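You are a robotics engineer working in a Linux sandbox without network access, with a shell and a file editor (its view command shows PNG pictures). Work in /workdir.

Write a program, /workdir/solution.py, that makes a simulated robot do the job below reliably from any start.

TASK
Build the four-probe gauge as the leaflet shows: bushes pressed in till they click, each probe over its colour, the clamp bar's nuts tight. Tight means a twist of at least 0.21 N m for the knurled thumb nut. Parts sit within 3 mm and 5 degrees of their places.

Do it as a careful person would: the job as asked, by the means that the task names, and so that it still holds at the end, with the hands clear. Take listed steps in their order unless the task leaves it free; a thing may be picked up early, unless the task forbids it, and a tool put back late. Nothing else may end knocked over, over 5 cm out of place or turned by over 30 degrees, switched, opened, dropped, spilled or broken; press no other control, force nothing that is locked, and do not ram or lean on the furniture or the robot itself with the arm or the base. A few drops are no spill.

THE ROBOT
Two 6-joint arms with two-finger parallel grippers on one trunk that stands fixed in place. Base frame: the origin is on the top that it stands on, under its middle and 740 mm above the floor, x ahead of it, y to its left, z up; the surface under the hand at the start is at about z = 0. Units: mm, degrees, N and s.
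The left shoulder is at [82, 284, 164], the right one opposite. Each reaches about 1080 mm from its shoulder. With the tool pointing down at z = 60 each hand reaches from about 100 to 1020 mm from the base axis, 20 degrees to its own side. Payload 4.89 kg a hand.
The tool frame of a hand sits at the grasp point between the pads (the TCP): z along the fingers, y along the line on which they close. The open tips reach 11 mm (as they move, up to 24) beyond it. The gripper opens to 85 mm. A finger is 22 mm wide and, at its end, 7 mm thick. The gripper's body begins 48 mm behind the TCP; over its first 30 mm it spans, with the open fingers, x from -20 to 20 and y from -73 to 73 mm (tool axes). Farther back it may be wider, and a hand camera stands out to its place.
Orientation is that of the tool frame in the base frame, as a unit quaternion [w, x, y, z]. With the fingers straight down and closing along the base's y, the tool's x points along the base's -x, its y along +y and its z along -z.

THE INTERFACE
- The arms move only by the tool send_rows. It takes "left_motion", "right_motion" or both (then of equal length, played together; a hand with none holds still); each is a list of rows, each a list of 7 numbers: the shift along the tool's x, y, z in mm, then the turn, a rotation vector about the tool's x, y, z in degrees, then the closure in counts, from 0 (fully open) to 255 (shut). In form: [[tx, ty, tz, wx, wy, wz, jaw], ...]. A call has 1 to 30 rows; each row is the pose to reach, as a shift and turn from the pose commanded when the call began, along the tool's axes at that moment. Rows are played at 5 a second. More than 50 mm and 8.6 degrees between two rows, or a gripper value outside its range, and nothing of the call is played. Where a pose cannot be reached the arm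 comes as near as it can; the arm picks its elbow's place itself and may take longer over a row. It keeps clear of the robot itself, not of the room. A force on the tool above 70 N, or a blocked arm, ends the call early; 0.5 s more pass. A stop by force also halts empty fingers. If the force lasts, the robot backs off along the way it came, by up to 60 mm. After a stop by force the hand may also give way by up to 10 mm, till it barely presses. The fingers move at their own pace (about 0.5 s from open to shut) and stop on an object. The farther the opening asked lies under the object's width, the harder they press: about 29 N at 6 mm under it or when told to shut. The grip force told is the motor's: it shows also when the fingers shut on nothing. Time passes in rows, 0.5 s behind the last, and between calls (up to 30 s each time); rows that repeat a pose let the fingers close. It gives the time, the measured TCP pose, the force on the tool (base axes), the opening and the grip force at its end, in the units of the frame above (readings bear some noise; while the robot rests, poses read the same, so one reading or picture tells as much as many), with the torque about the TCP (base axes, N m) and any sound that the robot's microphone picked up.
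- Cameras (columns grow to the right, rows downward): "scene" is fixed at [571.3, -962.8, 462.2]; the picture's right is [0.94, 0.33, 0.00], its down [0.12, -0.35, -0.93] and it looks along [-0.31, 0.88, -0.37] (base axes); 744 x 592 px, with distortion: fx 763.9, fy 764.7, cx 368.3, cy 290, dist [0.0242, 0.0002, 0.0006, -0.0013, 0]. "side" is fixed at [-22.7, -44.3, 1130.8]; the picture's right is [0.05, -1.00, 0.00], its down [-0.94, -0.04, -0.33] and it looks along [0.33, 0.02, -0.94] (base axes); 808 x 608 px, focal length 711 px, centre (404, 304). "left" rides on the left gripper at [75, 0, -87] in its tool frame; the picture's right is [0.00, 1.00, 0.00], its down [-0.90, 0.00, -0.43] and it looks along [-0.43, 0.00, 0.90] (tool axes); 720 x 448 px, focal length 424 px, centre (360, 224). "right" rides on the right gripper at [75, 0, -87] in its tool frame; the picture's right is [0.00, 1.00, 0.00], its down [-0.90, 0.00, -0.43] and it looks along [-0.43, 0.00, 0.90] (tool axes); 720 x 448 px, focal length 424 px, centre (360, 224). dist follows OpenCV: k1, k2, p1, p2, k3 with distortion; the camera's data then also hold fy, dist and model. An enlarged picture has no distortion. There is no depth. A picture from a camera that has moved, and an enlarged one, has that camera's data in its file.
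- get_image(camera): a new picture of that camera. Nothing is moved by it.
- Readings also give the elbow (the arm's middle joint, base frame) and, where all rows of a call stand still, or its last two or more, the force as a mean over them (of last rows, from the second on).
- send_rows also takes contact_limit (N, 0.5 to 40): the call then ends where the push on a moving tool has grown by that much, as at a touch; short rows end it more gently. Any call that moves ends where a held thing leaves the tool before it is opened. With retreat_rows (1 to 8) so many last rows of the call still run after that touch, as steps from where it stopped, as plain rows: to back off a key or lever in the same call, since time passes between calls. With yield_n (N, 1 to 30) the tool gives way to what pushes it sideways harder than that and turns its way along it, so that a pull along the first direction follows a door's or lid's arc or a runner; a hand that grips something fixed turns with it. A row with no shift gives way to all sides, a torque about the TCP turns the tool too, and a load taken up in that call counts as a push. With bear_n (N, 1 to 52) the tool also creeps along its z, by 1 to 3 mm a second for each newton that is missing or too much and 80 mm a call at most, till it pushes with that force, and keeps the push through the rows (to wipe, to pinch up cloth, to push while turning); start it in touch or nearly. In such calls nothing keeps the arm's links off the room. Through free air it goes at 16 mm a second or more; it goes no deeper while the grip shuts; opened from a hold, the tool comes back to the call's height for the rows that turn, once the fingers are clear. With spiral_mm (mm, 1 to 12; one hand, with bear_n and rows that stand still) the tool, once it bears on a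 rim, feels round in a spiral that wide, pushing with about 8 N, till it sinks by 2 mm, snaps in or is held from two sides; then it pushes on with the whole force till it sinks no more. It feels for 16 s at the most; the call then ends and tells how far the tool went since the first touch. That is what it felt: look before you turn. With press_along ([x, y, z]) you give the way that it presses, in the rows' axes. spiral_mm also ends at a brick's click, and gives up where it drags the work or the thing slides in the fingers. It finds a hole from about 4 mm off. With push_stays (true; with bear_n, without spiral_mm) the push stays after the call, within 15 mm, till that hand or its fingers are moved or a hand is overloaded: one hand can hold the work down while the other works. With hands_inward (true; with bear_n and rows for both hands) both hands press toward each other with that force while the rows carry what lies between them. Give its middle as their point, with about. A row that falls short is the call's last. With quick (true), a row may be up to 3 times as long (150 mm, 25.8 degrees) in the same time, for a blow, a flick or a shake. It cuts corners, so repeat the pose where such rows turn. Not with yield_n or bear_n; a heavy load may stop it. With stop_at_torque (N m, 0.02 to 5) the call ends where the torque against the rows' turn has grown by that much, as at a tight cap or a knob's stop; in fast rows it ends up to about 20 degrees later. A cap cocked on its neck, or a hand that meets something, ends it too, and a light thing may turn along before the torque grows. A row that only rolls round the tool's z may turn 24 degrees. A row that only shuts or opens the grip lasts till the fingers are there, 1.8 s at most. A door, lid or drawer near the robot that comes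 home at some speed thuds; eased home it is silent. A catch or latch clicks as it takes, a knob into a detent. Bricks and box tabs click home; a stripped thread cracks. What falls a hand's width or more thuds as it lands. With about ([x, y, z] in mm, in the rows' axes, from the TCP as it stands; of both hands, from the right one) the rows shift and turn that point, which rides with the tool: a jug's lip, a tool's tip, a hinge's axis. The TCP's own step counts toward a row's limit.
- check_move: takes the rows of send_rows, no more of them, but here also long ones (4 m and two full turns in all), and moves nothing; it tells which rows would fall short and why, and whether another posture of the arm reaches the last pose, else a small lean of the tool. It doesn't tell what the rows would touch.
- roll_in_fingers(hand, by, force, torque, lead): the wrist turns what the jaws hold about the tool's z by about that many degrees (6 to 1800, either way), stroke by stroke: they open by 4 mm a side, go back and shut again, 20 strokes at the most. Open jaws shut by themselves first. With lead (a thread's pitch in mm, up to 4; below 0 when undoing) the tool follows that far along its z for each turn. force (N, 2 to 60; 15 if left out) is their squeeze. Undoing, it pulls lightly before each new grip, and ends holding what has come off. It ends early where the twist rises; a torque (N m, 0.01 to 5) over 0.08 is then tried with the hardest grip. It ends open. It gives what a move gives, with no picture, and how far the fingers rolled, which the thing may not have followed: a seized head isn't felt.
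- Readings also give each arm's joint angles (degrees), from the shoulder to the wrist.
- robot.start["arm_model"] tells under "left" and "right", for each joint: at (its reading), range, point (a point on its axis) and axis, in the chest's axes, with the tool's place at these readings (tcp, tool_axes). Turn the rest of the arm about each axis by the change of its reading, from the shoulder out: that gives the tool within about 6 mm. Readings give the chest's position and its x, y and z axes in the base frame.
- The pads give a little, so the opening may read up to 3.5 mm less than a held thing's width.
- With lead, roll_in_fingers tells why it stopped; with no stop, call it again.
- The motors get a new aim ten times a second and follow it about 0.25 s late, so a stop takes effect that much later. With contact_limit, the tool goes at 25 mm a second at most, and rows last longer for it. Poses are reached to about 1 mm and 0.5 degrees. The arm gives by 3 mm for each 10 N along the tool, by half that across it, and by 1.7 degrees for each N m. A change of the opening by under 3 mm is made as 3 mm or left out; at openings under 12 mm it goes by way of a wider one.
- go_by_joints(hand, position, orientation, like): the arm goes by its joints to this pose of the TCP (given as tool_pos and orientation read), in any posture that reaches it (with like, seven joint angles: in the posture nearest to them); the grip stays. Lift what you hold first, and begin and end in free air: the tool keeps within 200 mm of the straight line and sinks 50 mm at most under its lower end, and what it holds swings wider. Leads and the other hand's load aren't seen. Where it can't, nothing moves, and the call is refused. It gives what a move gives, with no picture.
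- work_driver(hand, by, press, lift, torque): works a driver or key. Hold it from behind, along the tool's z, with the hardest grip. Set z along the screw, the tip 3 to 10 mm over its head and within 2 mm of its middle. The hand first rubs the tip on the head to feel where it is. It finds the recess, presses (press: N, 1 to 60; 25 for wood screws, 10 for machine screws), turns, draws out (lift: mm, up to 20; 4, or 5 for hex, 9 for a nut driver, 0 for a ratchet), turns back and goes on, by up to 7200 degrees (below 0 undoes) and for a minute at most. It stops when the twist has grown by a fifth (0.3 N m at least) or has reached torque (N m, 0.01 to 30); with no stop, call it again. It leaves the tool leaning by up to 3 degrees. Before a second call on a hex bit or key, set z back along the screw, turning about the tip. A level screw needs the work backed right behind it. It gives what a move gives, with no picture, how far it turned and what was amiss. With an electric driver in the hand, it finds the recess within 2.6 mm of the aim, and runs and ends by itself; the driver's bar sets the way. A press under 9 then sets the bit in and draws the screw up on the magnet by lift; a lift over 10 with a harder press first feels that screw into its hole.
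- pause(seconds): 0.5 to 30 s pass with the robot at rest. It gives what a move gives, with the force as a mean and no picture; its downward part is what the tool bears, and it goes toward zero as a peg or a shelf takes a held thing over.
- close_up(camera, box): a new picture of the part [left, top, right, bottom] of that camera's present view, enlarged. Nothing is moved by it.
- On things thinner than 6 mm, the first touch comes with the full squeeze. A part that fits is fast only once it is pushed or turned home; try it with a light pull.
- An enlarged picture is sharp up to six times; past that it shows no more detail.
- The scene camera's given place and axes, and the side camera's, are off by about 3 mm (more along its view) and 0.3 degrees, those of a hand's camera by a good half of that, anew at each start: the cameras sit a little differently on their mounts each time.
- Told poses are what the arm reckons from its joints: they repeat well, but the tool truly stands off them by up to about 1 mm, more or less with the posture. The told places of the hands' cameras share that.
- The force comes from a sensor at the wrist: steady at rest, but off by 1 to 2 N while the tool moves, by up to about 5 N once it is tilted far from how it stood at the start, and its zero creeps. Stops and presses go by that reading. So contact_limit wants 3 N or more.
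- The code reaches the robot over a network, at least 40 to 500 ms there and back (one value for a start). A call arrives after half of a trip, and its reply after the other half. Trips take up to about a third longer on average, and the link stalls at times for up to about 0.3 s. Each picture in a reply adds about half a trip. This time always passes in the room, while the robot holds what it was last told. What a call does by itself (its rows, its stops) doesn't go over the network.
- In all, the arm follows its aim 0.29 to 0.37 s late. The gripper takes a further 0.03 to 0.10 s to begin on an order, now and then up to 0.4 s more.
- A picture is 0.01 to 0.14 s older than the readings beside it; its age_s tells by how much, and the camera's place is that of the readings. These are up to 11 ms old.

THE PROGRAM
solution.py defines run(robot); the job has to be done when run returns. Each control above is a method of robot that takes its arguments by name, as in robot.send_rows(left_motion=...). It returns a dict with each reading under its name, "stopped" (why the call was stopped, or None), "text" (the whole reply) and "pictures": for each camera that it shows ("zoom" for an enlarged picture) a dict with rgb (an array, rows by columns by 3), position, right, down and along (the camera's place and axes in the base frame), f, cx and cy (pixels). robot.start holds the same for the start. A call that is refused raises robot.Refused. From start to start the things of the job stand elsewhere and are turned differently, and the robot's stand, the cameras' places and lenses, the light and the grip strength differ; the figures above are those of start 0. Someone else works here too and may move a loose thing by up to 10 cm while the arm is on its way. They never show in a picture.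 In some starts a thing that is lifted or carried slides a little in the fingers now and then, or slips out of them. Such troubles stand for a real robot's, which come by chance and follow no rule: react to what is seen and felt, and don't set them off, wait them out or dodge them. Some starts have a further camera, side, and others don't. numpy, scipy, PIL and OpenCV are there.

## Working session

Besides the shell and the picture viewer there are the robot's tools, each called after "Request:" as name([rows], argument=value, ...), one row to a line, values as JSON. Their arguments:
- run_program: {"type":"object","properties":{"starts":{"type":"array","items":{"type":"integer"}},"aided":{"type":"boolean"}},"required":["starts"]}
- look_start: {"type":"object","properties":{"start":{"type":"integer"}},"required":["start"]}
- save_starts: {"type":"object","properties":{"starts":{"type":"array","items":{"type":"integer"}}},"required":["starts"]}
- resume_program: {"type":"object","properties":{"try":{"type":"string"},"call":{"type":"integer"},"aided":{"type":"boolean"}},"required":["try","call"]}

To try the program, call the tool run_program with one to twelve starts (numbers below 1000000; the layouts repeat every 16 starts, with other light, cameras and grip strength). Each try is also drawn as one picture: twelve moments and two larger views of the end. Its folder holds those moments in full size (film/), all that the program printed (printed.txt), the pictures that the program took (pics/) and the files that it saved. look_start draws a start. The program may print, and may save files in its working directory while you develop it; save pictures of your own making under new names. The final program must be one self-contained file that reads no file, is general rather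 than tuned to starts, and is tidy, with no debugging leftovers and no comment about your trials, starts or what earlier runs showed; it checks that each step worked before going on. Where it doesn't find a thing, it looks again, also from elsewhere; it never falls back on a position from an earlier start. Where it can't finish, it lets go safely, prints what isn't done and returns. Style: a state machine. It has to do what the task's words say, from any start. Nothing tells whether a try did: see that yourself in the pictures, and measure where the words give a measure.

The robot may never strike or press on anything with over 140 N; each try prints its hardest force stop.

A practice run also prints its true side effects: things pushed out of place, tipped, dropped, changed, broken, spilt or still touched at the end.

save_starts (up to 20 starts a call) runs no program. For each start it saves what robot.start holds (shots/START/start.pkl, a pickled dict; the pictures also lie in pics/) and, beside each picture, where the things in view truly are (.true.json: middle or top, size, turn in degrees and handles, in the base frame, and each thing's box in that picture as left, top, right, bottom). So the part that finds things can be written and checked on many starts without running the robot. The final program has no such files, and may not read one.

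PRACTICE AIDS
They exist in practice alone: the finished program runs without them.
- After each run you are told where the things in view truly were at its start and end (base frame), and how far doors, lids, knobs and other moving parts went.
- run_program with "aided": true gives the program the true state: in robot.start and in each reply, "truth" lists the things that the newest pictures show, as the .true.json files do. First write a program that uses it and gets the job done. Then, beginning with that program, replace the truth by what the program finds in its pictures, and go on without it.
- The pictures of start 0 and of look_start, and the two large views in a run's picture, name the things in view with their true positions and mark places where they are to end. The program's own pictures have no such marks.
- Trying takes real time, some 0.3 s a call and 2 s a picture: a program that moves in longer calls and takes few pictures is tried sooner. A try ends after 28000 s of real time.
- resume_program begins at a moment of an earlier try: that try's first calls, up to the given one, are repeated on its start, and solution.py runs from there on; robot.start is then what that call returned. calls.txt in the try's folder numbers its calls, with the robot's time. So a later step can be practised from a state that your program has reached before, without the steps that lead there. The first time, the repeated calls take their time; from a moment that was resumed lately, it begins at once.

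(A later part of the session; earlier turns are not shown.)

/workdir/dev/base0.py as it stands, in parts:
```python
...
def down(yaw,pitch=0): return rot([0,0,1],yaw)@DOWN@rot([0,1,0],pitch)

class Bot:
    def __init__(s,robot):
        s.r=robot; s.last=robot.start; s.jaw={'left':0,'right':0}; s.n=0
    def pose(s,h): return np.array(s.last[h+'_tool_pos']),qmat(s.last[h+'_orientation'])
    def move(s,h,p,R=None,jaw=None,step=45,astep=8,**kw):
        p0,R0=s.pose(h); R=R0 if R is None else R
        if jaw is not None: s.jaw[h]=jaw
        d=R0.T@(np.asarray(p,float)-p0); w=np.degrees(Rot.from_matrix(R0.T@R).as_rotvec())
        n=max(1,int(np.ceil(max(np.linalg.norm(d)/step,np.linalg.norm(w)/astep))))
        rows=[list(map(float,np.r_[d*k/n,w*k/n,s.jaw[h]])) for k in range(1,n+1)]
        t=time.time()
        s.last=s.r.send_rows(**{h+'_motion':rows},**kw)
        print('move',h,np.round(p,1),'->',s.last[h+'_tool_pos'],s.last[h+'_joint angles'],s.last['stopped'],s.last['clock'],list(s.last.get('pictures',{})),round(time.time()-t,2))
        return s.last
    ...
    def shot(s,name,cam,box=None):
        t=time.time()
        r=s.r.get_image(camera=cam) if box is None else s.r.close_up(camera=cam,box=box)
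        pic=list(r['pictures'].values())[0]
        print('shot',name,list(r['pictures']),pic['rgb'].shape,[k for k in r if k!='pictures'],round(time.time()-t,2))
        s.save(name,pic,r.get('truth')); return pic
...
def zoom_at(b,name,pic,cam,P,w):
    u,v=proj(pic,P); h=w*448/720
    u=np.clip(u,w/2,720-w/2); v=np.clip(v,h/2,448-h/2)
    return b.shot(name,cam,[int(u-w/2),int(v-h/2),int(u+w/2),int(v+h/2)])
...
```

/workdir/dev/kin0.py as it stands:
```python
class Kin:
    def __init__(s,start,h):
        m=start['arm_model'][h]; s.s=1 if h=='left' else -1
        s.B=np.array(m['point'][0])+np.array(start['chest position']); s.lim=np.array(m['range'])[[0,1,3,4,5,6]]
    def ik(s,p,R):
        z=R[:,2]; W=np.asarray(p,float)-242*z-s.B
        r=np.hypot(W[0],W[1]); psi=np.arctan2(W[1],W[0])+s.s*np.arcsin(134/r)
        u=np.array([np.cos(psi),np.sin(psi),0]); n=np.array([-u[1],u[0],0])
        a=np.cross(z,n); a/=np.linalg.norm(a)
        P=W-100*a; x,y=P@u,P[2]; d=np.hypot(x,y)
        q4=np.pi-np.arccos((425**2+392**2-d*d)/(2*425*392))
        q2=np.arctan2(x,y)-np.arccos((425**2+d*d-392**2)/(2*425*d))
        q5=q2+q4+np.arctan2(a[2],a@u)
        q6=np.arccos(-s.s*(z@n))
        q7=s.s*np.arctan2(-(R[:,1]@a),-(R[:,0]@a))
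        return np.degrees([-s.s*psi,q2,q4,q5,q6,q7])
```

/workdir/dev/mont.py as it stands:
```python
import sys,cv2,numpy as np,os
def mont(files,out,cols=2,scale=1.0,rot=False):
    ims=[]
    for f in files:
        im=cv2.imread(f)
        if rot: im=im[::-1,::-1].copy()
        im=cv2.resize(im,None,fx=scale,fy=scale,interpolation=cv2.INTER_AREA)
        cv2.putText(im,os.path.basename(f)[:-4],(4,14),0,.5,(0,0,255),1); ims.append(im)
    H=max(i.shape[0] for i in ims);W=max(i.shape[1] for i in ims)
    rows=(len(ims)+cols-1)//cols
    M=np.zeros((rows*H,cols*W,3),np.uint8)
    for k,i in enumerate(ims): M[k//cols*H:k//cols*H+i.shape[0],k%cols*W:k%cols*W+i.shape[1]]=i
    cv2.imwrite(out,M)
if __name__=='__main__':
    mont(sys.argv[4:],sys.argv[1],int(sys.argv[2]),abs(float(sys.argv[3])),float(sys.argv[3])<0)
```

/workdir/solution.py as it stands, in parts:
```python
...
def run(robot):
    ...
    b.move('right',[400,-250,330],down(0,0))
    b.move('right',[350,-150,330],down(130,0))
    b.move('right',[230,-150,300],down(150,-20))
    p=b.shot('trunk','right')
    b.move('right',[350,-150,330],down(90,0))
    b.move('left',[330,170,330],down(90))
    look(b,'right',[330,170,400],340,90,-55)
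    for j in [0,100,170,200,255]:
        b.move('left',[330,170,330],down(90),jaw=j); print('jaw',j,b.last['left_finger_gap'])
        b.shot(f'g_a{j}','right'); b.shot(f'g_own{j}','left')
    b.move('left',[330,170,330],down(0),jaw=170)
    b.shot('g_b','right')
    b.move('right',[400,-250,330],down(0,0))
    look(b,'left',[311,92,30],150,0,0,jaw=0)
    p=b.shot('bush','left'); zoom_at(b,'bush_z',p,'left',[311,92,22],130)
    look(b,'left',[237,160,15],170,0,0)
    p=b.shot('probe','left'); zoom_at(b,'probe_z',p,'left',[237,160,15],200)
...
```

View /workdir/v/a.png

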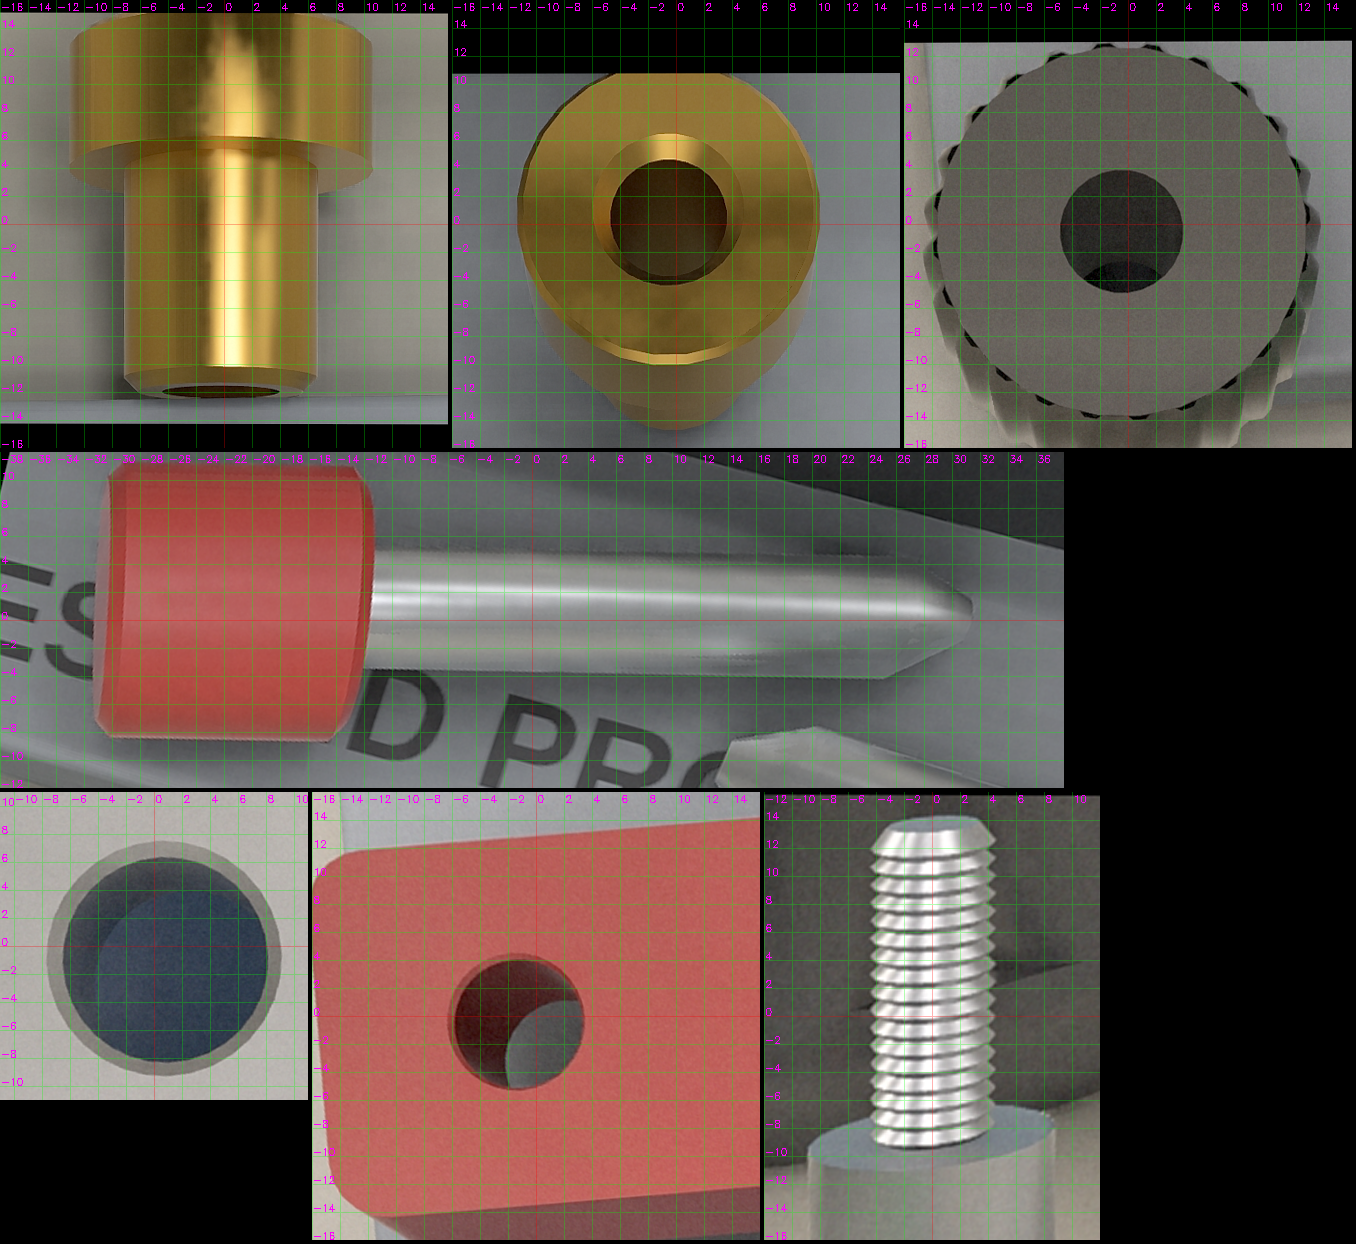

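```bash
cd /workdir; cat dev/base0.py dev/kin0.py > solution.py; cat >> solution.py <<'EOF'
def J(g): return int(round(255*(1-g/85)))
def rep(b,h,tag):
    r=b.last
    extra=[l for l in r['text'].split('\n') if not l.startswith(('left','right','chest','clock'))]
    print('##',tag,r['clock'],r[h+'_tool_pos'],'F',r[h+'_wrist_force'],'T',r[h+'_wrist_torque'],'gap',r[h+'_finger_gap'],r[h+'_finger_force'],r['stopped'],extra,[k for k in r if not k.startswith(('left','right','chest','clock','text','pictures','truth','stopped'))])
def run(robot):
    b=Bot(robot)
    F=np.array([276,-29,0.]); a=np.radians(-18); ex=np.array([np.cos(a),np.sin(a),0]); Z=np.array([0,0,1.])
    b.move('right',[400,-400,350],down(0))
    h='left'
    b.move(h,[312,95,200],down(0),jaw=J(36)); b.move(h,[312,95,100],down(0)); b.shot('pre',h)
    b.move(h,[312,95,49.5],down(0),step=15); rep(b,h,'down')
    b.move(h,[312,95,49.5],down(0),jaw=J(14)); rep(b,h,'grip')
    b.move(h,[312,95,200],down(0)); rep(b,h,'up'); p=b.shot('held',h); zoom_at(b,'held_z',p,h,[312,95,172],180)
    H=F-20*ex
    b.move(h,H+Z*200,down(-18)); b.move(h,H+Z*116,down(-18)); b.move(h,H+Z*116,down(-18)); p=b.shot('hover',h); zoom_at(b,'hover_z',p,h,H+Z*80,200)
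    for z in [111,108,105,102,100,98,97,96,95,94]:
        b.move(h,H+Z*z,down(-18),contact_limit=12); rep(b,h,'ins %d'%z)
    p=b.shot('ins',h); zoom_at(b,'ins_z',p,h,H+Z*75,200)
    b.move(h,b.pose(h)[0],jaw=J(34)); rep(b,h,'open')
    b.move(h,H+Z*130,down(-18)); b.move(h,H+Z*130,down(-18),jaw=255); p=b.shot('rel',h); print(p and robot.get_image(camera=h)['truth'])
    b.move(h,H+Z*100,down(-18),contact_limit=5); rep(b,h,'touch')
    for f in [10,20,30,40]:
        b.last=robot.send_rows(left_motion=[[0,0,0,0,0,0,255]]*8,bear_n=f); rep(b,h,'bear %d'%f)
    b.move(h,H+Z*200,down(-18)); print(robot.get_image(camera=h)['truth'])
    b.move(h,[363,251,200],down(90),jaw=J(34)); b.move(h,[363,251,97],down(90),step=20); b.move(h,[363,251,97],down(90),jaw=J(10)); rep(b,h,'grip probe')
    b.move(h,[363,251,230],down(90),step=20); rep(b,h,'up')
    b.move(h,H+Z*230,down(-18)); b.move(h,H+Z*174,down(-18)); p=b.shot('phover',h); zoom_at(b,'phover_z',p,h,H+Z*110,300)
    for z in [160,140,120,108,105]:
        b.move(h,H+Z*z,down(-18),contact_limit=8); rep(b,h,'pins %d'%z)
    b.move(h,b.pose(h)[0],jaw=J(30)); b.move(h,H+Z*230,down(-18)); print(robot.get_image(camera=h)['truth'])
    b.move(h,[400,400,350],down(0))
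    h='right'
    b.move(h,[353,-351,200],down(92),jaw=J(40)); b.move(h,[353,-351,58],down(92),step=20); b.move(h,[353,-351,58],down(92),jaw=J(8)); rep(b,h,'grip bar')
    b.move(h,[353,-351,230],down(92)); rep(b,h,'up'); b.shot('barheld',h)
    b.move(h,F+Z*230,down(162-180)); b.move(h,F+Z*176,down(-18)); b.move(h,F+Z*176,down(-18)); b.shot('barhover',h)
    for z in [170,165,155,148,146]:
        b.move(h,F+Z*z,down(-18),contact_limit=8); rep(b,h,'bins %d'%z)
    b.move(h,b.pose(h)[0],jaw=J(40)); b.move(h,F+Z*230,down(-18)); print(robot.get_image(camera=h)['truth'])
    b.move(h,[285,-271,230],down(0),jaw=J(44)); b.move(h,[285,-271,34],down(0),step=20); b.move(h,[285,-271,34],down(0),jaw=J(20)); rep(b,h,'grip nut')
    b.move(h,[285,-271,230],down(0)); p=b.shot('nutheld',h)
    S=F+102*ex
    b.move(h,S+Z*230,down(0)); b.move(h,S+Z*166,down(0)); b.move(h,S+Z*166,down(0)); p=b.shot('nuthover',h); zoom_at(b,'nuthover_z',p,h,S+Z*140,200)
    b.move(h,S+Z*155,down(0),contact_limit=5); rep(b,h,'nut touch')
    for k in range(4):
        t=time.time()
        b.last=robot.roll_in_fingers(hand=h,by=1800,lead=1.25,torque=0.3); rep(b,h,'roll'); print(time.time()-t); print(robot.get_image(camera=h)['truth']); b.shot('roll%d'%k,h)
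    b.move(h,S+Z*230,down(0))
EOF
```

```text
(no output)
```

Request:
run_program(starts=[9], aided=true)

```text
start 9: the program ran to its end; ended at 282 s after 96 calls; force stops 0; side effects: none; picture: runs/004_start9/film.png
truly, at the start (base frame, mm): gauge frame middle [276.0, -29.0, 67.0], turned -18.0 degrees; red gauge probe middle [224.0, 183.0, 12.0], turned -80.0 degrees; yellow gauge probe middle [363.0, 251.0, 48.0], turned -90.0 degrees; green gauge probe middle [418.0, 109.0, 11.0], turned 150.0 degrees; blue gauge probe middle [363.0, 203.0, 45.0], turned -90.0 degrees; red clamp bar middle [353.0, -351.0, 37.0], turned -88.0 degrees; brass guide bush middle [320.0, 207.0, 21.0], turned -171.0 degrees; brass guide bush middle [312.0, 95.0, 21.0], turned -2.0 degrees; brass guide bush middle [241.0, 146.0, 21.0], turned -170.0 degrees; brass guide bush middle [248.0, 105.0, 21.0], turned -78.0 degrees; knurled thumb nut middle [285.0, -271.0, 16.0], turned -21.0 degrees; knurled thumb nut middle [301.0, -439.0, 16.0], turned -144.0 degrees; leaflet middle [564.0, -89.0, 133.0], turned -88.0 degrees; bush board middle [318.0, 179.0, 17.0], turned -90.0 degrees
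truly, at the end (base frame, mm): gauge frame middle [285.0, -34.0, 67.0], turned -19.0 degrees; red gauge probe middle [224.0, 183.0, 12.0], turned -81.0 degrees; yellow gauge probe middle [268.0, -28.0, 54.0], turned 161.0 degrees; green gauge probe middle [418.0, 109.0, 11.0], turned 150.0 degrees; blue gauge probe middle [363.0, 203.0, 45.0], turned -90.0 degrees; red clamp bar middle [284.0, -34.0, 129.0], turned 161.0 degrees; brass guide bush middle [320.0, 207.0, 21.0], turned -171.0 degrees; brass guide bush middle [318.0, 146.0, 21.0], turned -3.0 degrees; brass guide bush middle [241.0, 146.0, 21.0], turned -170.0 degrees; brass guide bush middle [248.0, 105.0, 21.0], turned -78.0 degrees; knurled thumb nut middle [381.0, -66.0, 127.0], turned -83.0 degrees; knurled thumb nut middle [301.0, -439.0, 16.0], turned -144.0 degrees; leaflet middle [564.0, -89.0, 133.0], turned -88.0 degrees; bush board middle [318.0, 179.0, 17.0], turned -90.0 degrees; clamp bar board middle [308.0, -353.0, 10.0], turned -88.0 degrees
ue asked for'] ['fingers rolled', 'strokes']
12.777721881866455
[{'name': 'gauge frame', 'centre': [276.0, -30.0, 67.0], 'size': [250.0, 90.0, 134.0], 'yaw': -18.0, 'tilt': 0, 'foot_top_z': [0.0, 134.0]}, {'name': 'red gauge probe', 'centre': [224.0, 183.0, 12.0], 'size': [18.0, 18.0, 62.0], 'yaw': -81.0, 'tilt': 95, 'foot_top_z': [0.0, 24.0]}, {'name': 'yellow gauge probe', 'centre': [260.0, -24.0, 54.0], 'size': [18.0, 18.0, 80.0], 'yaw': 162.0, 'tilt': 4, 'foot_top_z': [13.0, 95.0]}, {'name': 'green gauge probe', 'centre': [418.0, 109.0, 11.0], 'size': [18.0, 18.0, 68.0], 'yaw': 150.0, 'tilt': 93, 'foot_top_z': [-3.0, 25.0]}, {'name': 'blue gauge probe', 'centre': [363.0, 203.0, 45.0], 'size': [18.0, 18.0, 74.0], 'yaw': -90.0, 'tilt': 0, 'foot_top_z':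 [8.0, 82.0]}, {'name': 'red clamp bar', 'centre': [276.0, -30.0, 129.0], 'size': [232.0, 26.0, 34.0], 'yaw': 162.0, 'tilt': 0, 'foot_top_z': [112.0, 146.0]}, {'name': 'brass guide bush', 'centre': [320.0, 207.0, 21.0], 'size': [22.0, 22.0, 25.0], 'yaw': -171.0, 'tilt': 0, 'foot_top_z': [8.0, 33.0]}, {'name': 'brass guide bush', 'centre': [318.0, 146.0, 21.0], 'size': [22.0, 22.0, 25.0], 'yaw': -3.0, 'tilt': 0, 'foot_top_z': [8.0, 33.0]}, {'name': 'brass guide bush', 'centre': [241.0, 146.0, 21.0], 'size': [22.0, 22.0, 25.0], 'yaw': -170.0, 'tilt': 0, 'foot_top_z': [8.0, 33.0]}, {'name': 'brass guide bush', 'centre': [248.0, 105.0, 21.0], 'size': [22.0, 22.0, 25.0], 'yaw': -78.0, 'tilt': 0, 'foot_top_z': [8.0, 33.0]}, {'name': 'knurled thumb nut', 'centre': [373.0, -61.0, 127.0], 'size': [28.0, 28.0, 15.0], 'yaw': -83.0, 'tilt': 0, 'foot_top_z': [120.0, 135.0]}, {'name': 'knurled thumb nut', 'centre': [301.0, -439.0, 16.0], 'size': [28.0, 28.0, 15.0], 'yaw': -144.0, 'tilt': 0, 'foot_top_z': [8.0, 23.0]}, {'name': 'leaflet', 'centre': [564.0, -89.0, 133.0], 'size': [420.0, 193.0, 265.0], 'yaw': -88.0, 'tilt': 0, 'foot_top_z': [0.0, 265.0]}, {'name': 'bush board', 'centre': [318.0, 179.0, 17.0], 'size': [210.0, 180.0, 34.0], 'yaw': -90.0, 'tilt': 0, 'foot_top_z': [0.0, 34.0]}, {'name': 'clamp bar board', 'centre': [308.0, -353.0, 10.0], 'size': [250.0, 180.0, 20.0], 'yaw': -88.0, 'tilt': 0, 'foot_top_z': [0.0, 20.0]}]
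shot roll3 ['right'] (448, 720, 3) ['stopped', 'text', 'taken', 'truth'] 0.61
move right [373.  -60.5 230. ] -> [373.0, -60.0, 230.0] [32.7, -2.3, 0.0, 109.7, 107.6, 90.0, 32.7] stopped in row 2 (right hand): the held thing left the tool; the commanded pose is now the measured one 282.4 [] 1.42
```

```bash
cd /workdir/runs/004_start9; grep '^##' printed.txt | cut -c1-520; grep -E '^[0-9]+\.[0-9]+$' printed.txt; python3 ../../dev/mont.py ../../v/a.png 3 -0.66 pre.png held.png phover.png phover_z.png barheld.png barhover.png nutheld.png nuthover.png nuthover_z.png roll0.png roll1.png roll3.png
```

```text
## down 7.9 [311.9, 94.9, 49.4] F [-0.1, 0.2, 0.3] T [-0.04, 0.02, 0.0] gap 36.0 0.0 None [] []
## grip 8.9 [311.9, 94.9, 49.4] F [0.1, 0.1, 0.4] T [-0.03, 0.03, 0.0] gap 14.0 0.1 None [] []
## up 10.4 [311.5, 95.9, 200.4] F [0.2, -0.1, -0.2] T [0.02, 0.03, -0.03] gap 14.0 0.0 None [] []
## ins 111 15.6 [256.6, -23.1, 111.4] F [0.1, 0.0, 0.5] T [-0.01, 0.04, -0.01] gap 14.0 0.0 None [] []
## ins 108 16.6 [257.0, -22.2, 108.0] F [0.0, -0.1, 0.8] T [0.02, 0.01, 0.0] gap 14.0 0.1 None [] []
## ins 105 17.6 [257.9, -23.4, 105.2] F [-0.3, 0.4, 0.6] T [-0.06, -0.03, 0.02] gap 14.0 0.1 None [] []
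## ins 102 18.5 [256.6, -22.8, 101.3] F [0.0, 0.1, 0.2] T [-0.03, -0.01, 0.01] gap 14.0 0.1 None [] []
## ins 100 19.5 [256.6, -22.8, 100.3] F [0.0, -0.1, 0.5] T [-0.01, 0.02, 0.02] gap 14.0 0.1 None [] []
## ins 98 20.5 [257.5, -23.2, 98.3] F [0.0, -0.1, 0.6] T [-0.01, 0.03, 0.01] gap 14.0 0.2 None [] []
## ins 97 21.4 [256.8, -22.0, 97.0] F [0.1, -0.2, 0.4] T [0.04, 0.02, 0.02] gap 14.0 0.0 None [] []
## ins 96 22.4 [256.4, -23.0, 96.4] F [0.1, 0.1, 1.1] T [0.03, 0.06, 0.01] gap 14.0 0.1 None [] []
## ins 95 23.4 [257.0, -22.8, 96.2] F [-1.4, 0.8, 6.0] T [-0.02, -0.06, -0.02] gap 14.4 0.3 None [] []
## ins 94 24.3 [257.0, -22.9, 96.2] F [-5.1, 2.8, 11.7] T [0.03, -0.01, -0.01] gap 14.0 0.4 None [] []
## open 26.3 [257.0, -22.9, 96.2] F [-0.2, -0.2, 0.4] T [0.02, -0.01, 0.0] gap 34.0 0.0 None [] []
## touch 31.2 [256.7, -23.3, 100.2] F [0.2, -0.4, 0.5] T [0.03, 0.03, 0.01] gap 0.0 21.4 None [] []
## bear 10 33.6 [257.0, -23.3, 95.8] F [-1.9, 2.9, 11.1] T [0.05, 0.09, 0.01] gap 0.0 16.5 None [] []
## bear 20 35.9 [257.0, -23.3, 95.8] F [-3.5, 4.8, 19.0] T [0.12, 0.14, 0.01] gap 0.0 16.8 None [] []
## bear 30 38.3 [257.0, -23.3, 95.8] F [-5.6, 7.6, 31.9] T [0.19, 0.19, 0.04] gap 0.0 17.5 None [] []
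## bear 40 40.7 [257.0, -23.3, 95.8] F [-6.8, 9.3, 39.7] T [0.25, 0.24, 0.02] gap 0.0 17.1 None [] []
## grip probe 49.6 [363.0, 251.0, 96.9] F [0.3, 0.7, 0.0] T [-0.01, 0.0, 0.01] gap 18.1 18.1 None [] []
## up 51.8 [362.9, 251.1, 230.2] F [0.2, -0.2, -0.6] T [0.02, 0.05, 0.0] gap 18.1 18.1 None [] []
## pins 160 58.2 [257.8, -22.8, 159.7] F [-0.1, 0.0, -0.2] T [0.0, 0.0, 0.03] gap 18.1 17.8 None [] []
## pins 140 59.7 [256.5, -22.2, 140.2] F [0.2, 0.1, 0.4] T [-0.03, 0.04, 0.03] gap 18.1 18.5 None [] []
## pins 120 61.5 [256.5, -22.9, 120.0] F [-0.2, -0.1, 0.2] T [0.0, -0.01, 0.02] gap 18.1 17.9 None [] []
## pins 108 62.8 [257.7, -23.2, 108.1] F [0.1, 0.0, 0.1] T [-0.01, 0.03, 0.02] gap 18.1 18.5 None [] []
## pins 105 63.7 [256.6, -23.0, 104.3] F [0.4, 0.1, 0.0] T [-0.03, 0.06, 0.0] gap 18.1 18.8 None [] []
## grip bar 76.6 [352.4, -351.5, 57.7] F [0.0, 0.6, 0.9] T [-0.18, -0.06, 0.01] gap 22.0 26.4 None [] []
## up 78.2 [352.8, -350.4, 229.8] F [0.3, 0.3, -1.6] T [-0.05, 0.04, -0.01] gap 22.0 26.6 None [] []
## bins 170 85.2 [275.8, -29.0, 170.4] F [3.3, 1.5, 0.3] T [-0.04, -0.3, 0.23] gap 22.0 26.9 None [] []
## bins 165 86.2 [276.3, -28.5, 164.2] F [2.2, 0.7, -0.2] T [-0.03, -0.11, 0.15] gap 22.0 26.8 None [] []
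## bins 155 87.4 [276.2, -29.0, 157.3] F [3.5, 0.1, 5.3] T [-0.06, -0.17, 0.11] gap 22.0 26.9 None [] []
## bins 148 88.5 [276.2, -28.9, 157.3] F [0.6, 0.0, 1.4] T [0.02, -0.08, 0.01] gap 22.0 26.6 stopped in row 1 (right hand): the force on the tool changed by as much as was asked; the commanded pose now lies on the row's line, as far along as the tool got ["stopped in row 1 (right hand): the force on the tool changed by as much as was asked; the commanded pose now lies on the row's line, as far along as the tool got"] []
## bins 146 89.6 [276.3, -28.7, 157.3] F [0.5, -0.2, 2.2] T [0.06, -0.01, 0.02] gap 22.0 26.7 stopped in row 1 (right hand): the force on the tool changed by as much as was asked; the commanded pose now lies on the row's line, as far along as the tool got ["stopped in row 1 (right hand): the force on the tool changed by as much as was asked; the commanded pose now lies on the row's line, as far along as the tool got"] []
## grip nut 98.5 [284.1, -271.2, 34.2] F [0.3, 0.3, 0.7] T [0.01, 0.04, 0.0] gap 27.6 18.6 None [] []
## nut touch 106.2 [372.9, -60.5, 155.6] F [-0.2, 4.9, 0.2] T [0.27, 0.02, 0.01] gap 27.6 19.3 None [] []
## roll 171.7 [373.3, -61.2, 151.2] F [0.1, 0.1, 0.4] T [0.0, 0.02, -0.01] gap 41.6 0.0 None ['fingers rolled: 1020.0', 'strokes: 7'] ['fingers rolled', 'strokes']
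## roll 233.7 [373.4, -60.8, 147.0] F [-0.1, 0.0, 0.5] T [0.0, 0.0, -0.01] gap 41.2 0.0 None ['fingers rolled: 900.0', 'strokes: 6'] ['fingers rolled', 'strokes']
## roll 268.5 [373.7, -60.9, 145.5] F [-0.2, 0.1, 0.3] T [-0.01, -0.03, 0.0] gap 41.2 0.0 the twist at the wrist rose to the torque asked for ['fingers rolled: 303.0', 'strokes: 4', 'stopped: the twist at the wrist rose to the torque asked for'] ['fingers rolled', 'strokes']
## roll 280.9 [373.6, -61.3, 144.2] F [0.1, 0.2, 0.6] T [-0.03, 0.01, -0.03] gap 41.2 0.1 the twist at the wrist rose to the torque asked for ['fingers rolled: 0.0', 'strokes: 2', 'stopped: the twist at the wrist rose to the torque asked for'] ['fingers rolled', 'strokes']
64.65613269805908
63.30059194564819
37.810160875320435
12.777721881866455
```

View /workdir/v/a.png

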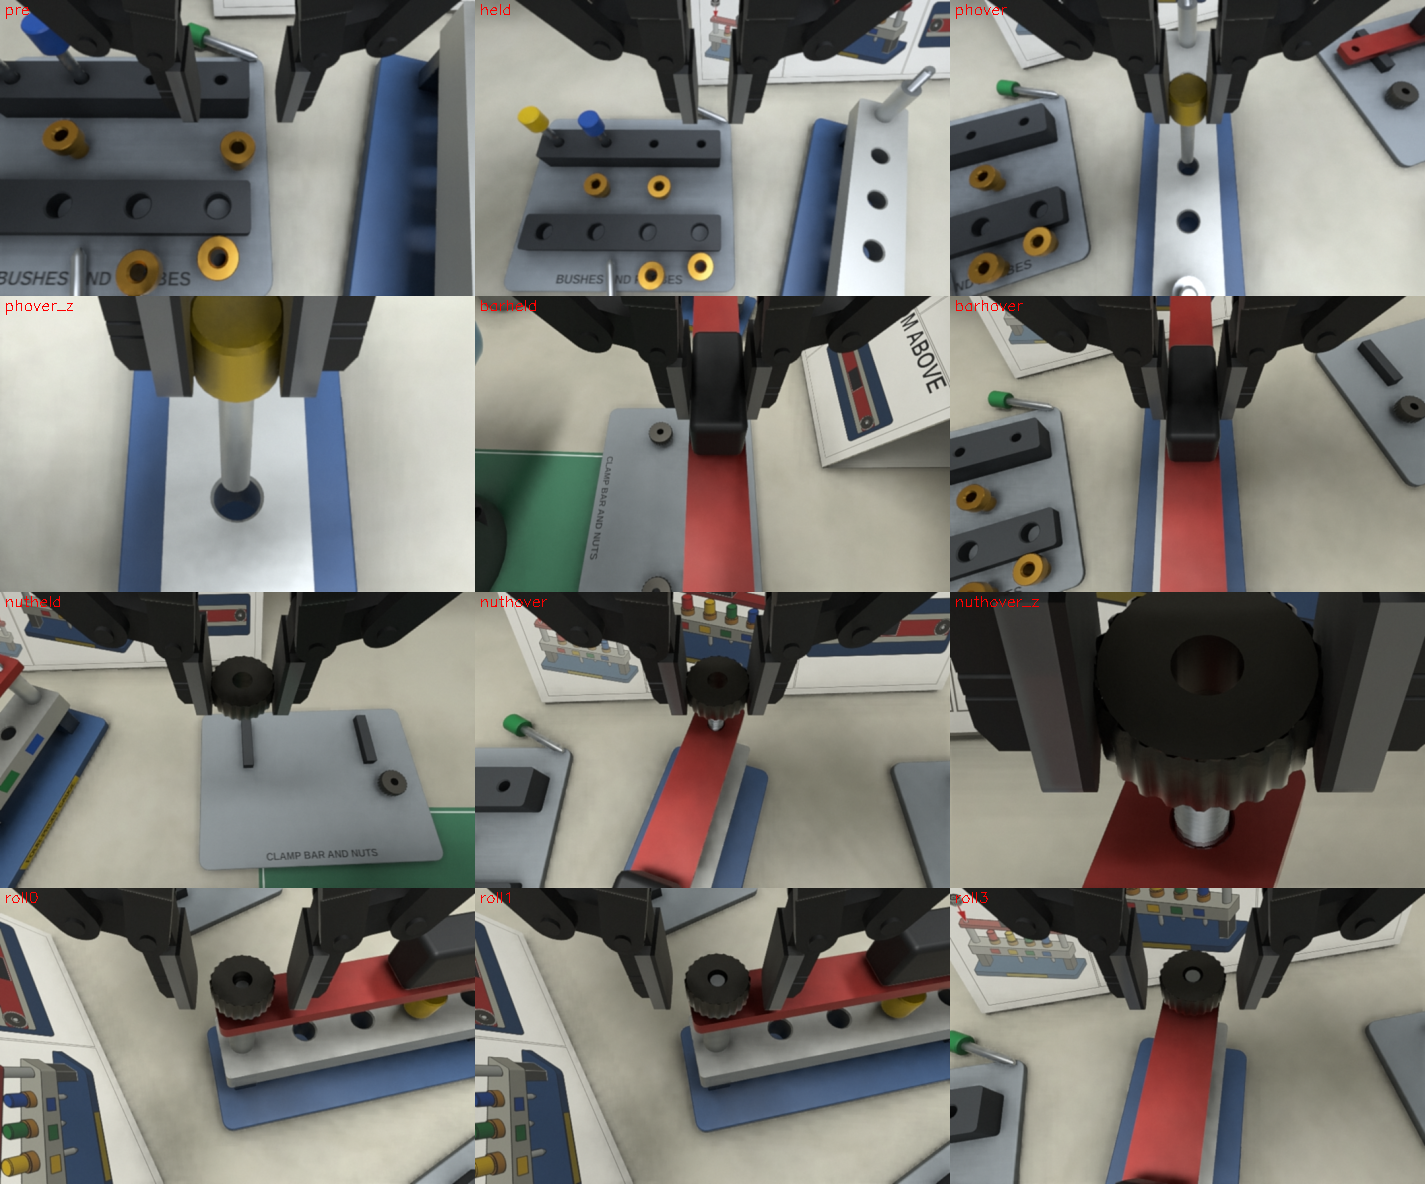

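```bash
cd /workdir; python3 - <<'EOF'
s=open('dev/base0.py').read()
s=s.replace("s.jaw={'left':0,'right':0}; s.n=0","s.jaw={'left':0,'right':0}; s.n=0; s.cmd={h:s.pose(h) for h in s.jaw}")
s=s.replace("p0,R0=s.pose(h); R=R0","p0,R0=s.cmd[h]; R=R0")
s=s.replace("        print('move',h,np.round(p,1),'->',s.last[h+'_tool_pos'],","        s.cmd[h]=(np.asarray(p,float),R) if not s.last['stopped'] else s.pose(h)\n        print('move',h,np.round(p,1),'err',np.round(s.pose(h)[0]-p,1),np.round(np.degrees(Rot.from_matrix(s.pose(h)[1]@R.T).as_rotvec()),2),")
open('dev/base0.py','w').write(s)
EOF
cat dev/base0.py dev/kin0.py > solution.py; cat >> solution.py <<'EOF'
def J(g): return int(round(255*(1-g/85)))
def rep(b,h,tag):
    r=b.last
    extra=[l for l in r['text'].split('\n') if not l.startswith(('left','right','chest','clock'))]
    print('##',tag,r['clock'],r[h+'_tool_pos'],'F',r[h+'_wrist_force'],'T',r[h+'_wrist_torque'],'gap',r[h+'_finger_gap'],r[h+'_finger_force'],r['stopped'],extra,[k for k in r if not k.startswith(('left','right','chest','clock','text','pictures','truth','stopped'))])
def tr(robot,h):
    t=robot.get_image(camera=h)['truth']; o=[(x['name'][:11],x['centre'],x['tilt']) for x in t if 'bush' in x['name'] and 'board' not in x['name'] or 'frame' in x['name']]; print('##',o); return o
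def press(b,robot,h,H,yaw):
    Z=np.array([0,0,1.])
    b.move(h,H+Z*135,down(yaw)); b.move(h,H+Z*135,down(yaw),jaw=255); tr(robot,h)
    b.move(h,H+Z*100,down(yaw),contact_limit=4); rep(b,h,'touch')
    for f in [8,14,20,26,32,40]:
        b.last=robot.send_rows(left_motion=[[0,0,0,0,0,0,255]]*6,bear_n=f); rep(b,h,'bear %d'%f)
    b.cmd[h]=b.pose(h)
    b.move(h,H+Z*200,down(yaw)); tr(robot,h)
def run(robot):
    b=Bot(robot)
    F=np.array([305,-53,0.]); a=np.radians(-9); ex=np.array([np.cos(a),np.sin(a),0]); Z=np.array([0,0,1.])
    b.move('right',[400,-400,350],down(0))
    h='left'
    b.move(h,[311,92,200],down(0),jaw=J(36)); b.move(h,[311,92,200]); b.move(h,[311,92,200]); b.move(h,[311,92,100],down(0)); b.move(h,[311,92,100]); tr(robot,h)
    b.move(h,[311,92,49.5],down(0),step=15); rep(b,h,'down')
    b.move(h,[311,92,49.5],down(0),jaw=J(14)); rep(b,h,'grip')
    b.move(h,[311,92,200],down(0)); rep(b,h,'up'); p=b.shot('held',h); zoom_at(b,'held_z',p,h,[311,92,172],180)
    H=F+20*ex
    b.move(h,H+Z*200,down(-9)); b.move(h,H+Z*118,down(-9)); b.move(h,H+Z*118,down(-9)); p=b.shot('hover',h); zoom_at(b,'hover_z',p,h,H+Z*80,200)
    for z in [113,110,107,104,102,100,99,98,97,96]:
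        b.move(h,H+Z*z,down(-9),contact_limit=12); rep(b,h,'ins %d'%z)
    p=b.shot('ins',h); zoom_at(b,'ins_z',p,h,H+Z*75,200)
    b.move(h,b.pose(h)[0],jaw=J(34)); rep(b,h,'open')
    press(b,robot,h,H,-9)
    R=down(0,30); ax=np.array([np.sin(np.radians(76)),0,np.cos(np.radians(76))]); C=np.array([415,120,9.4])+8*ax
    G=C-R@np.array([0,0,24-12.])
    G+=Z*3
    b.move(h,G+Z*160,R,jaw=J(36)); b.move(h,G-R[:,2]*50,R); tr(robot,h); b.shot('pre2',h); b.move(h,G,R,step=10,contact_limit=6); rep(b,h,'down')
    b.move(h,G,R,jaw=J(14)); rep(b,h,'grip')
    Ct=R.T@(C-G); at=R.T@ax
    b.move(h,G+Z*200,R); rep(b,h,'up'); p=b.shot('held2',h); zoom_at(b,'held2_z',p,h,C+Z*200,200)
    R2=down(-99,-46); H=F-20*ex
    T=lambda z: H+Z*(z+20.5)-R2@Ct
    b.move(h,T(200),R2); b.move(h,T(77),R2);b.move(h,T(77),R2); tr(robot,h); p=b.shot('hover2',h); zoom_at(b,'hover2_z',p,h,H+Z*80,200)
    for z in [72,69,66,63,61,59]:
        b.move(h,T(z),R2,contact_limit=8); rep(b,h,'ins %d'%z)
    p=b.shot('ins2',h); zoom_at(b,'ins2_z',p,h,H+Z*75,200)
    b.move(h,b.cmd[h][0],jaw=J(34)); rep(b,h,'open')
    b.move(h,T(180),R2)
    press(b,robot,h,H,-9)
    b.move(h,F+Z*140+[-40,0,0],down(-9)); p=b.shot('done',h); zoom_at(b,'done_z',p,h,F+Z*75,300)
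EOF
```

```text
(no output)
```

Request:
run_program(starts=[13], aided=true)

```text
start 13: the program ran to its end; ended at 104 s after 82 calls; force stops 0; side effects: none; picture: runs/005_start13/film.png
truly, at the start (base frame, mm): gauge frame middle [305.0, -53.0, 67.0], turned -9.0 degrees; red gauge probe middle [237.0, 160.0, 15.0], turned -161.0 degrees; yellow gauge probe middle [353.0, 248.0, 48.0], turned -89.0 degrees; green gauge probe middle [229.0, 109.0, 15.0], turned -4.0 degrees; blue gauge probe middle [354.0, 200.0, 45.0], turned -89.0 degrees; red clamp bar middle [370.0, -352.0, 37.0], turned -85.0 degrees; brass guide bush middle [311.0, 92.0, 21.0], turned -160.0 degrees; brass guide bush middle [275.0, 41.0, 11.0], turned -173.0 degrees; brass guide bush middle [415.0, 120.0, 9.0], turned -47.0 degrees; brass guide bush middle [394.0, 242.0, 21.0], turned 176.0 degrees; knurled thumb nut middle [231.0, -252.0, 16.0], turned 109.0 degrees; knurled thumb nut middle [316.0, -429.0, 16.0], turned -142.0 degrees; leaflet middle [582.0, -3.0, 133.0], turned -89.0 degrees; bush board middle [310.0, 175.0, 17.0], turned -89.0 degrees; clamp bar board middle [325.0, -355.0, 10.0], turned -85.0 degrees
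truly, at the end (base frame, mm): gauge frame middle [305.0, -53.0, 67.0], turned -9.0 degrees; red gauge probe middle [234.0, 161.0, 15.0], turned -162.0 degrees; yellow gauge probe middle [352.0, 248.0, 48.0], turned -90.0 degrees; green gauge probe middle [225.0, 111.0, 15.0], turned -5.0 degrees; blue gauge probe middle [352.0, 200.0, 45.0], turned -90.0 degrees; red clamp bar middle [370.0, -352.0, 37.0], turned -85.0 degrees; brass guide bush middle [325.0, -56.0, 69.0], turned -170.0 degrees; brass guide bush middle [275.0, 41.0, 11.0], turned -173.0 degrees; brass guide bush middle [285.0, -50.0, 69.0], turned -114.0 degrees; brass guide bush middle [392.0, 241.0, 21.0], turned 175.0 degrees; knurled thumb nut middle [231.0, -252.0, 16.0], turned 109.0 degrees; knurled thumb nut middle [316.0, -429.0, 16.0], turned -142.0 degrees; bush board middle [307.0, 176.0, 17.0], turned -90.0 degrees; leaflet middle [584.0, -3.0, 133.0], turned -90.0 degrees; clamp bar board middle [325.0, -355.0, 10.0], turned -85.0 degrees
3 [] 0.69
move left [285.2 -49.9 135. ] err [0.2 0.4 0.4] [ 0.44 -0.26 -0.18] [49.7, 9.6, 0.0, 112.0, 121.4, 90.5, 40.5] None 83.8 [] 1.7
move left [285.2 -49.9 135. ] err [0.2 0.4 0.3] [ 0.47  0.19 -0.18] [49.5, 9.6, 0.0, 111.9, 121.1, 90.1, 40.3] None 85.0 [] 1.13
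## [('gauge frame', [305.0, -53.0, 67.0], 0), ('brass guide', [325.0, -56.0, 69.0], 0), ('brass guide', [275.0, 41.0, 11.0], 89), ('brass guide', [285.0, -50.0, 70.0], 0), ('brass guide', [392.0, 241.0, 21.0], 0)]
move left [285.2 -49.9 100. ] err [0.7 0.1 6.1] [ 0.47  0.19 -0.18] [49.5, 12.0, 0.0, 114.0, 125.7, 90.1, 40.3] stopped in row 1 (left hand): the force on the tool changed by as much as was asked; the commanded pose now lies on the row's line, as far along as the tool got 87.7 [] 1.65
## touch 87.7 [285.9, -49.8, 106.1] F [-0.4, 0.0, 0.6] T [-0.01, -0.09, 0.02] gap 0.0 22.4 stopped in row 1 (left hand): the force on the tool changed by as much as was asked; the commanded pose now lies on the row's line, as far along as the tool got ["stopped in row 1 (left hand): the force on the tool changed by as much as was asked; the commanded pose now lies on the row's line, as far along as the tool got"] []
## bear 8 89.7 [286.0, -50.1, 105.9] F [-0.9, 0.7, 7.7] T [0.05, -0.02, 0.0] gap 0.0 18.4 None [] []
## bear 14 91.7 [286.2, -50.0, 105.8] F [-2.1, -0.1, 14.8] T [0.02, -0.03, 0.0] gap 0.0 17.7 None [] []
## bear 20 93.8 [286.3, -50.0, 105.7] F [-3.2, 1.1, 19.7] T [0.05, -0.01, 0.01] gap 0.0 18.1 None [] []
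## bear 26 95.8 [285.7, -49.7, 104.9] F [-4.2, 2.2, 27.1] T [0.14, 0.06, 0.0] gap 0.0 17.7 None ['heard: snap'] ['heard']
## bear 32 97.8 [285.7, -49.7, 104.9] F [-5.0, 3.4, 32.3] T [0.17, 0.09, 0.0] gap 0.0 17.9 None [] []
## bear 40 99.9 [285.7, -49.7, 104.9] F [-6.6, 5.4, 40.1] T [0.19, 0.1, -0.01] gap 0.0 17.7 None [] []
move left [285.2 -49.9 200. ] err [ -0.5   0.8 -16.2] [-0.01 -0.11  0.17] [49.5, 6.1, 0.0, 108.2, 114.4, 90.0, 40.7] None 101.3 [] 1.24
## [('gauge frame', [305.0, -53.0, 67.0], 0), ('brass guide', [325.0, -56.0, 69.0], 0), ('brass guide', [275.0, 41.0, 11.0], 89), ('brass guide', [285.0, -50.0, 69.0], 0), ('brass guide', [392.0, 241.0, 21.0], 0)]
move left [265. -53. 140.] err [  0.3   0.2 -15.9] [ 0.11 -0.12  0.17] [51.5, 9.6, 0.0, 114.0, 123.6, 90.1, 42.7] None 102.9 [] 0.79
shot done ['left'] (448, 720, 3) ['stopped', 'text', 'taken', 'truth'] 0.61
shot done_z ['zoom'] (448, 720, 3) ['stopped', 'text', '2.40 times; it has an f, cx and cy of its own', 'truth'] 0.63
```

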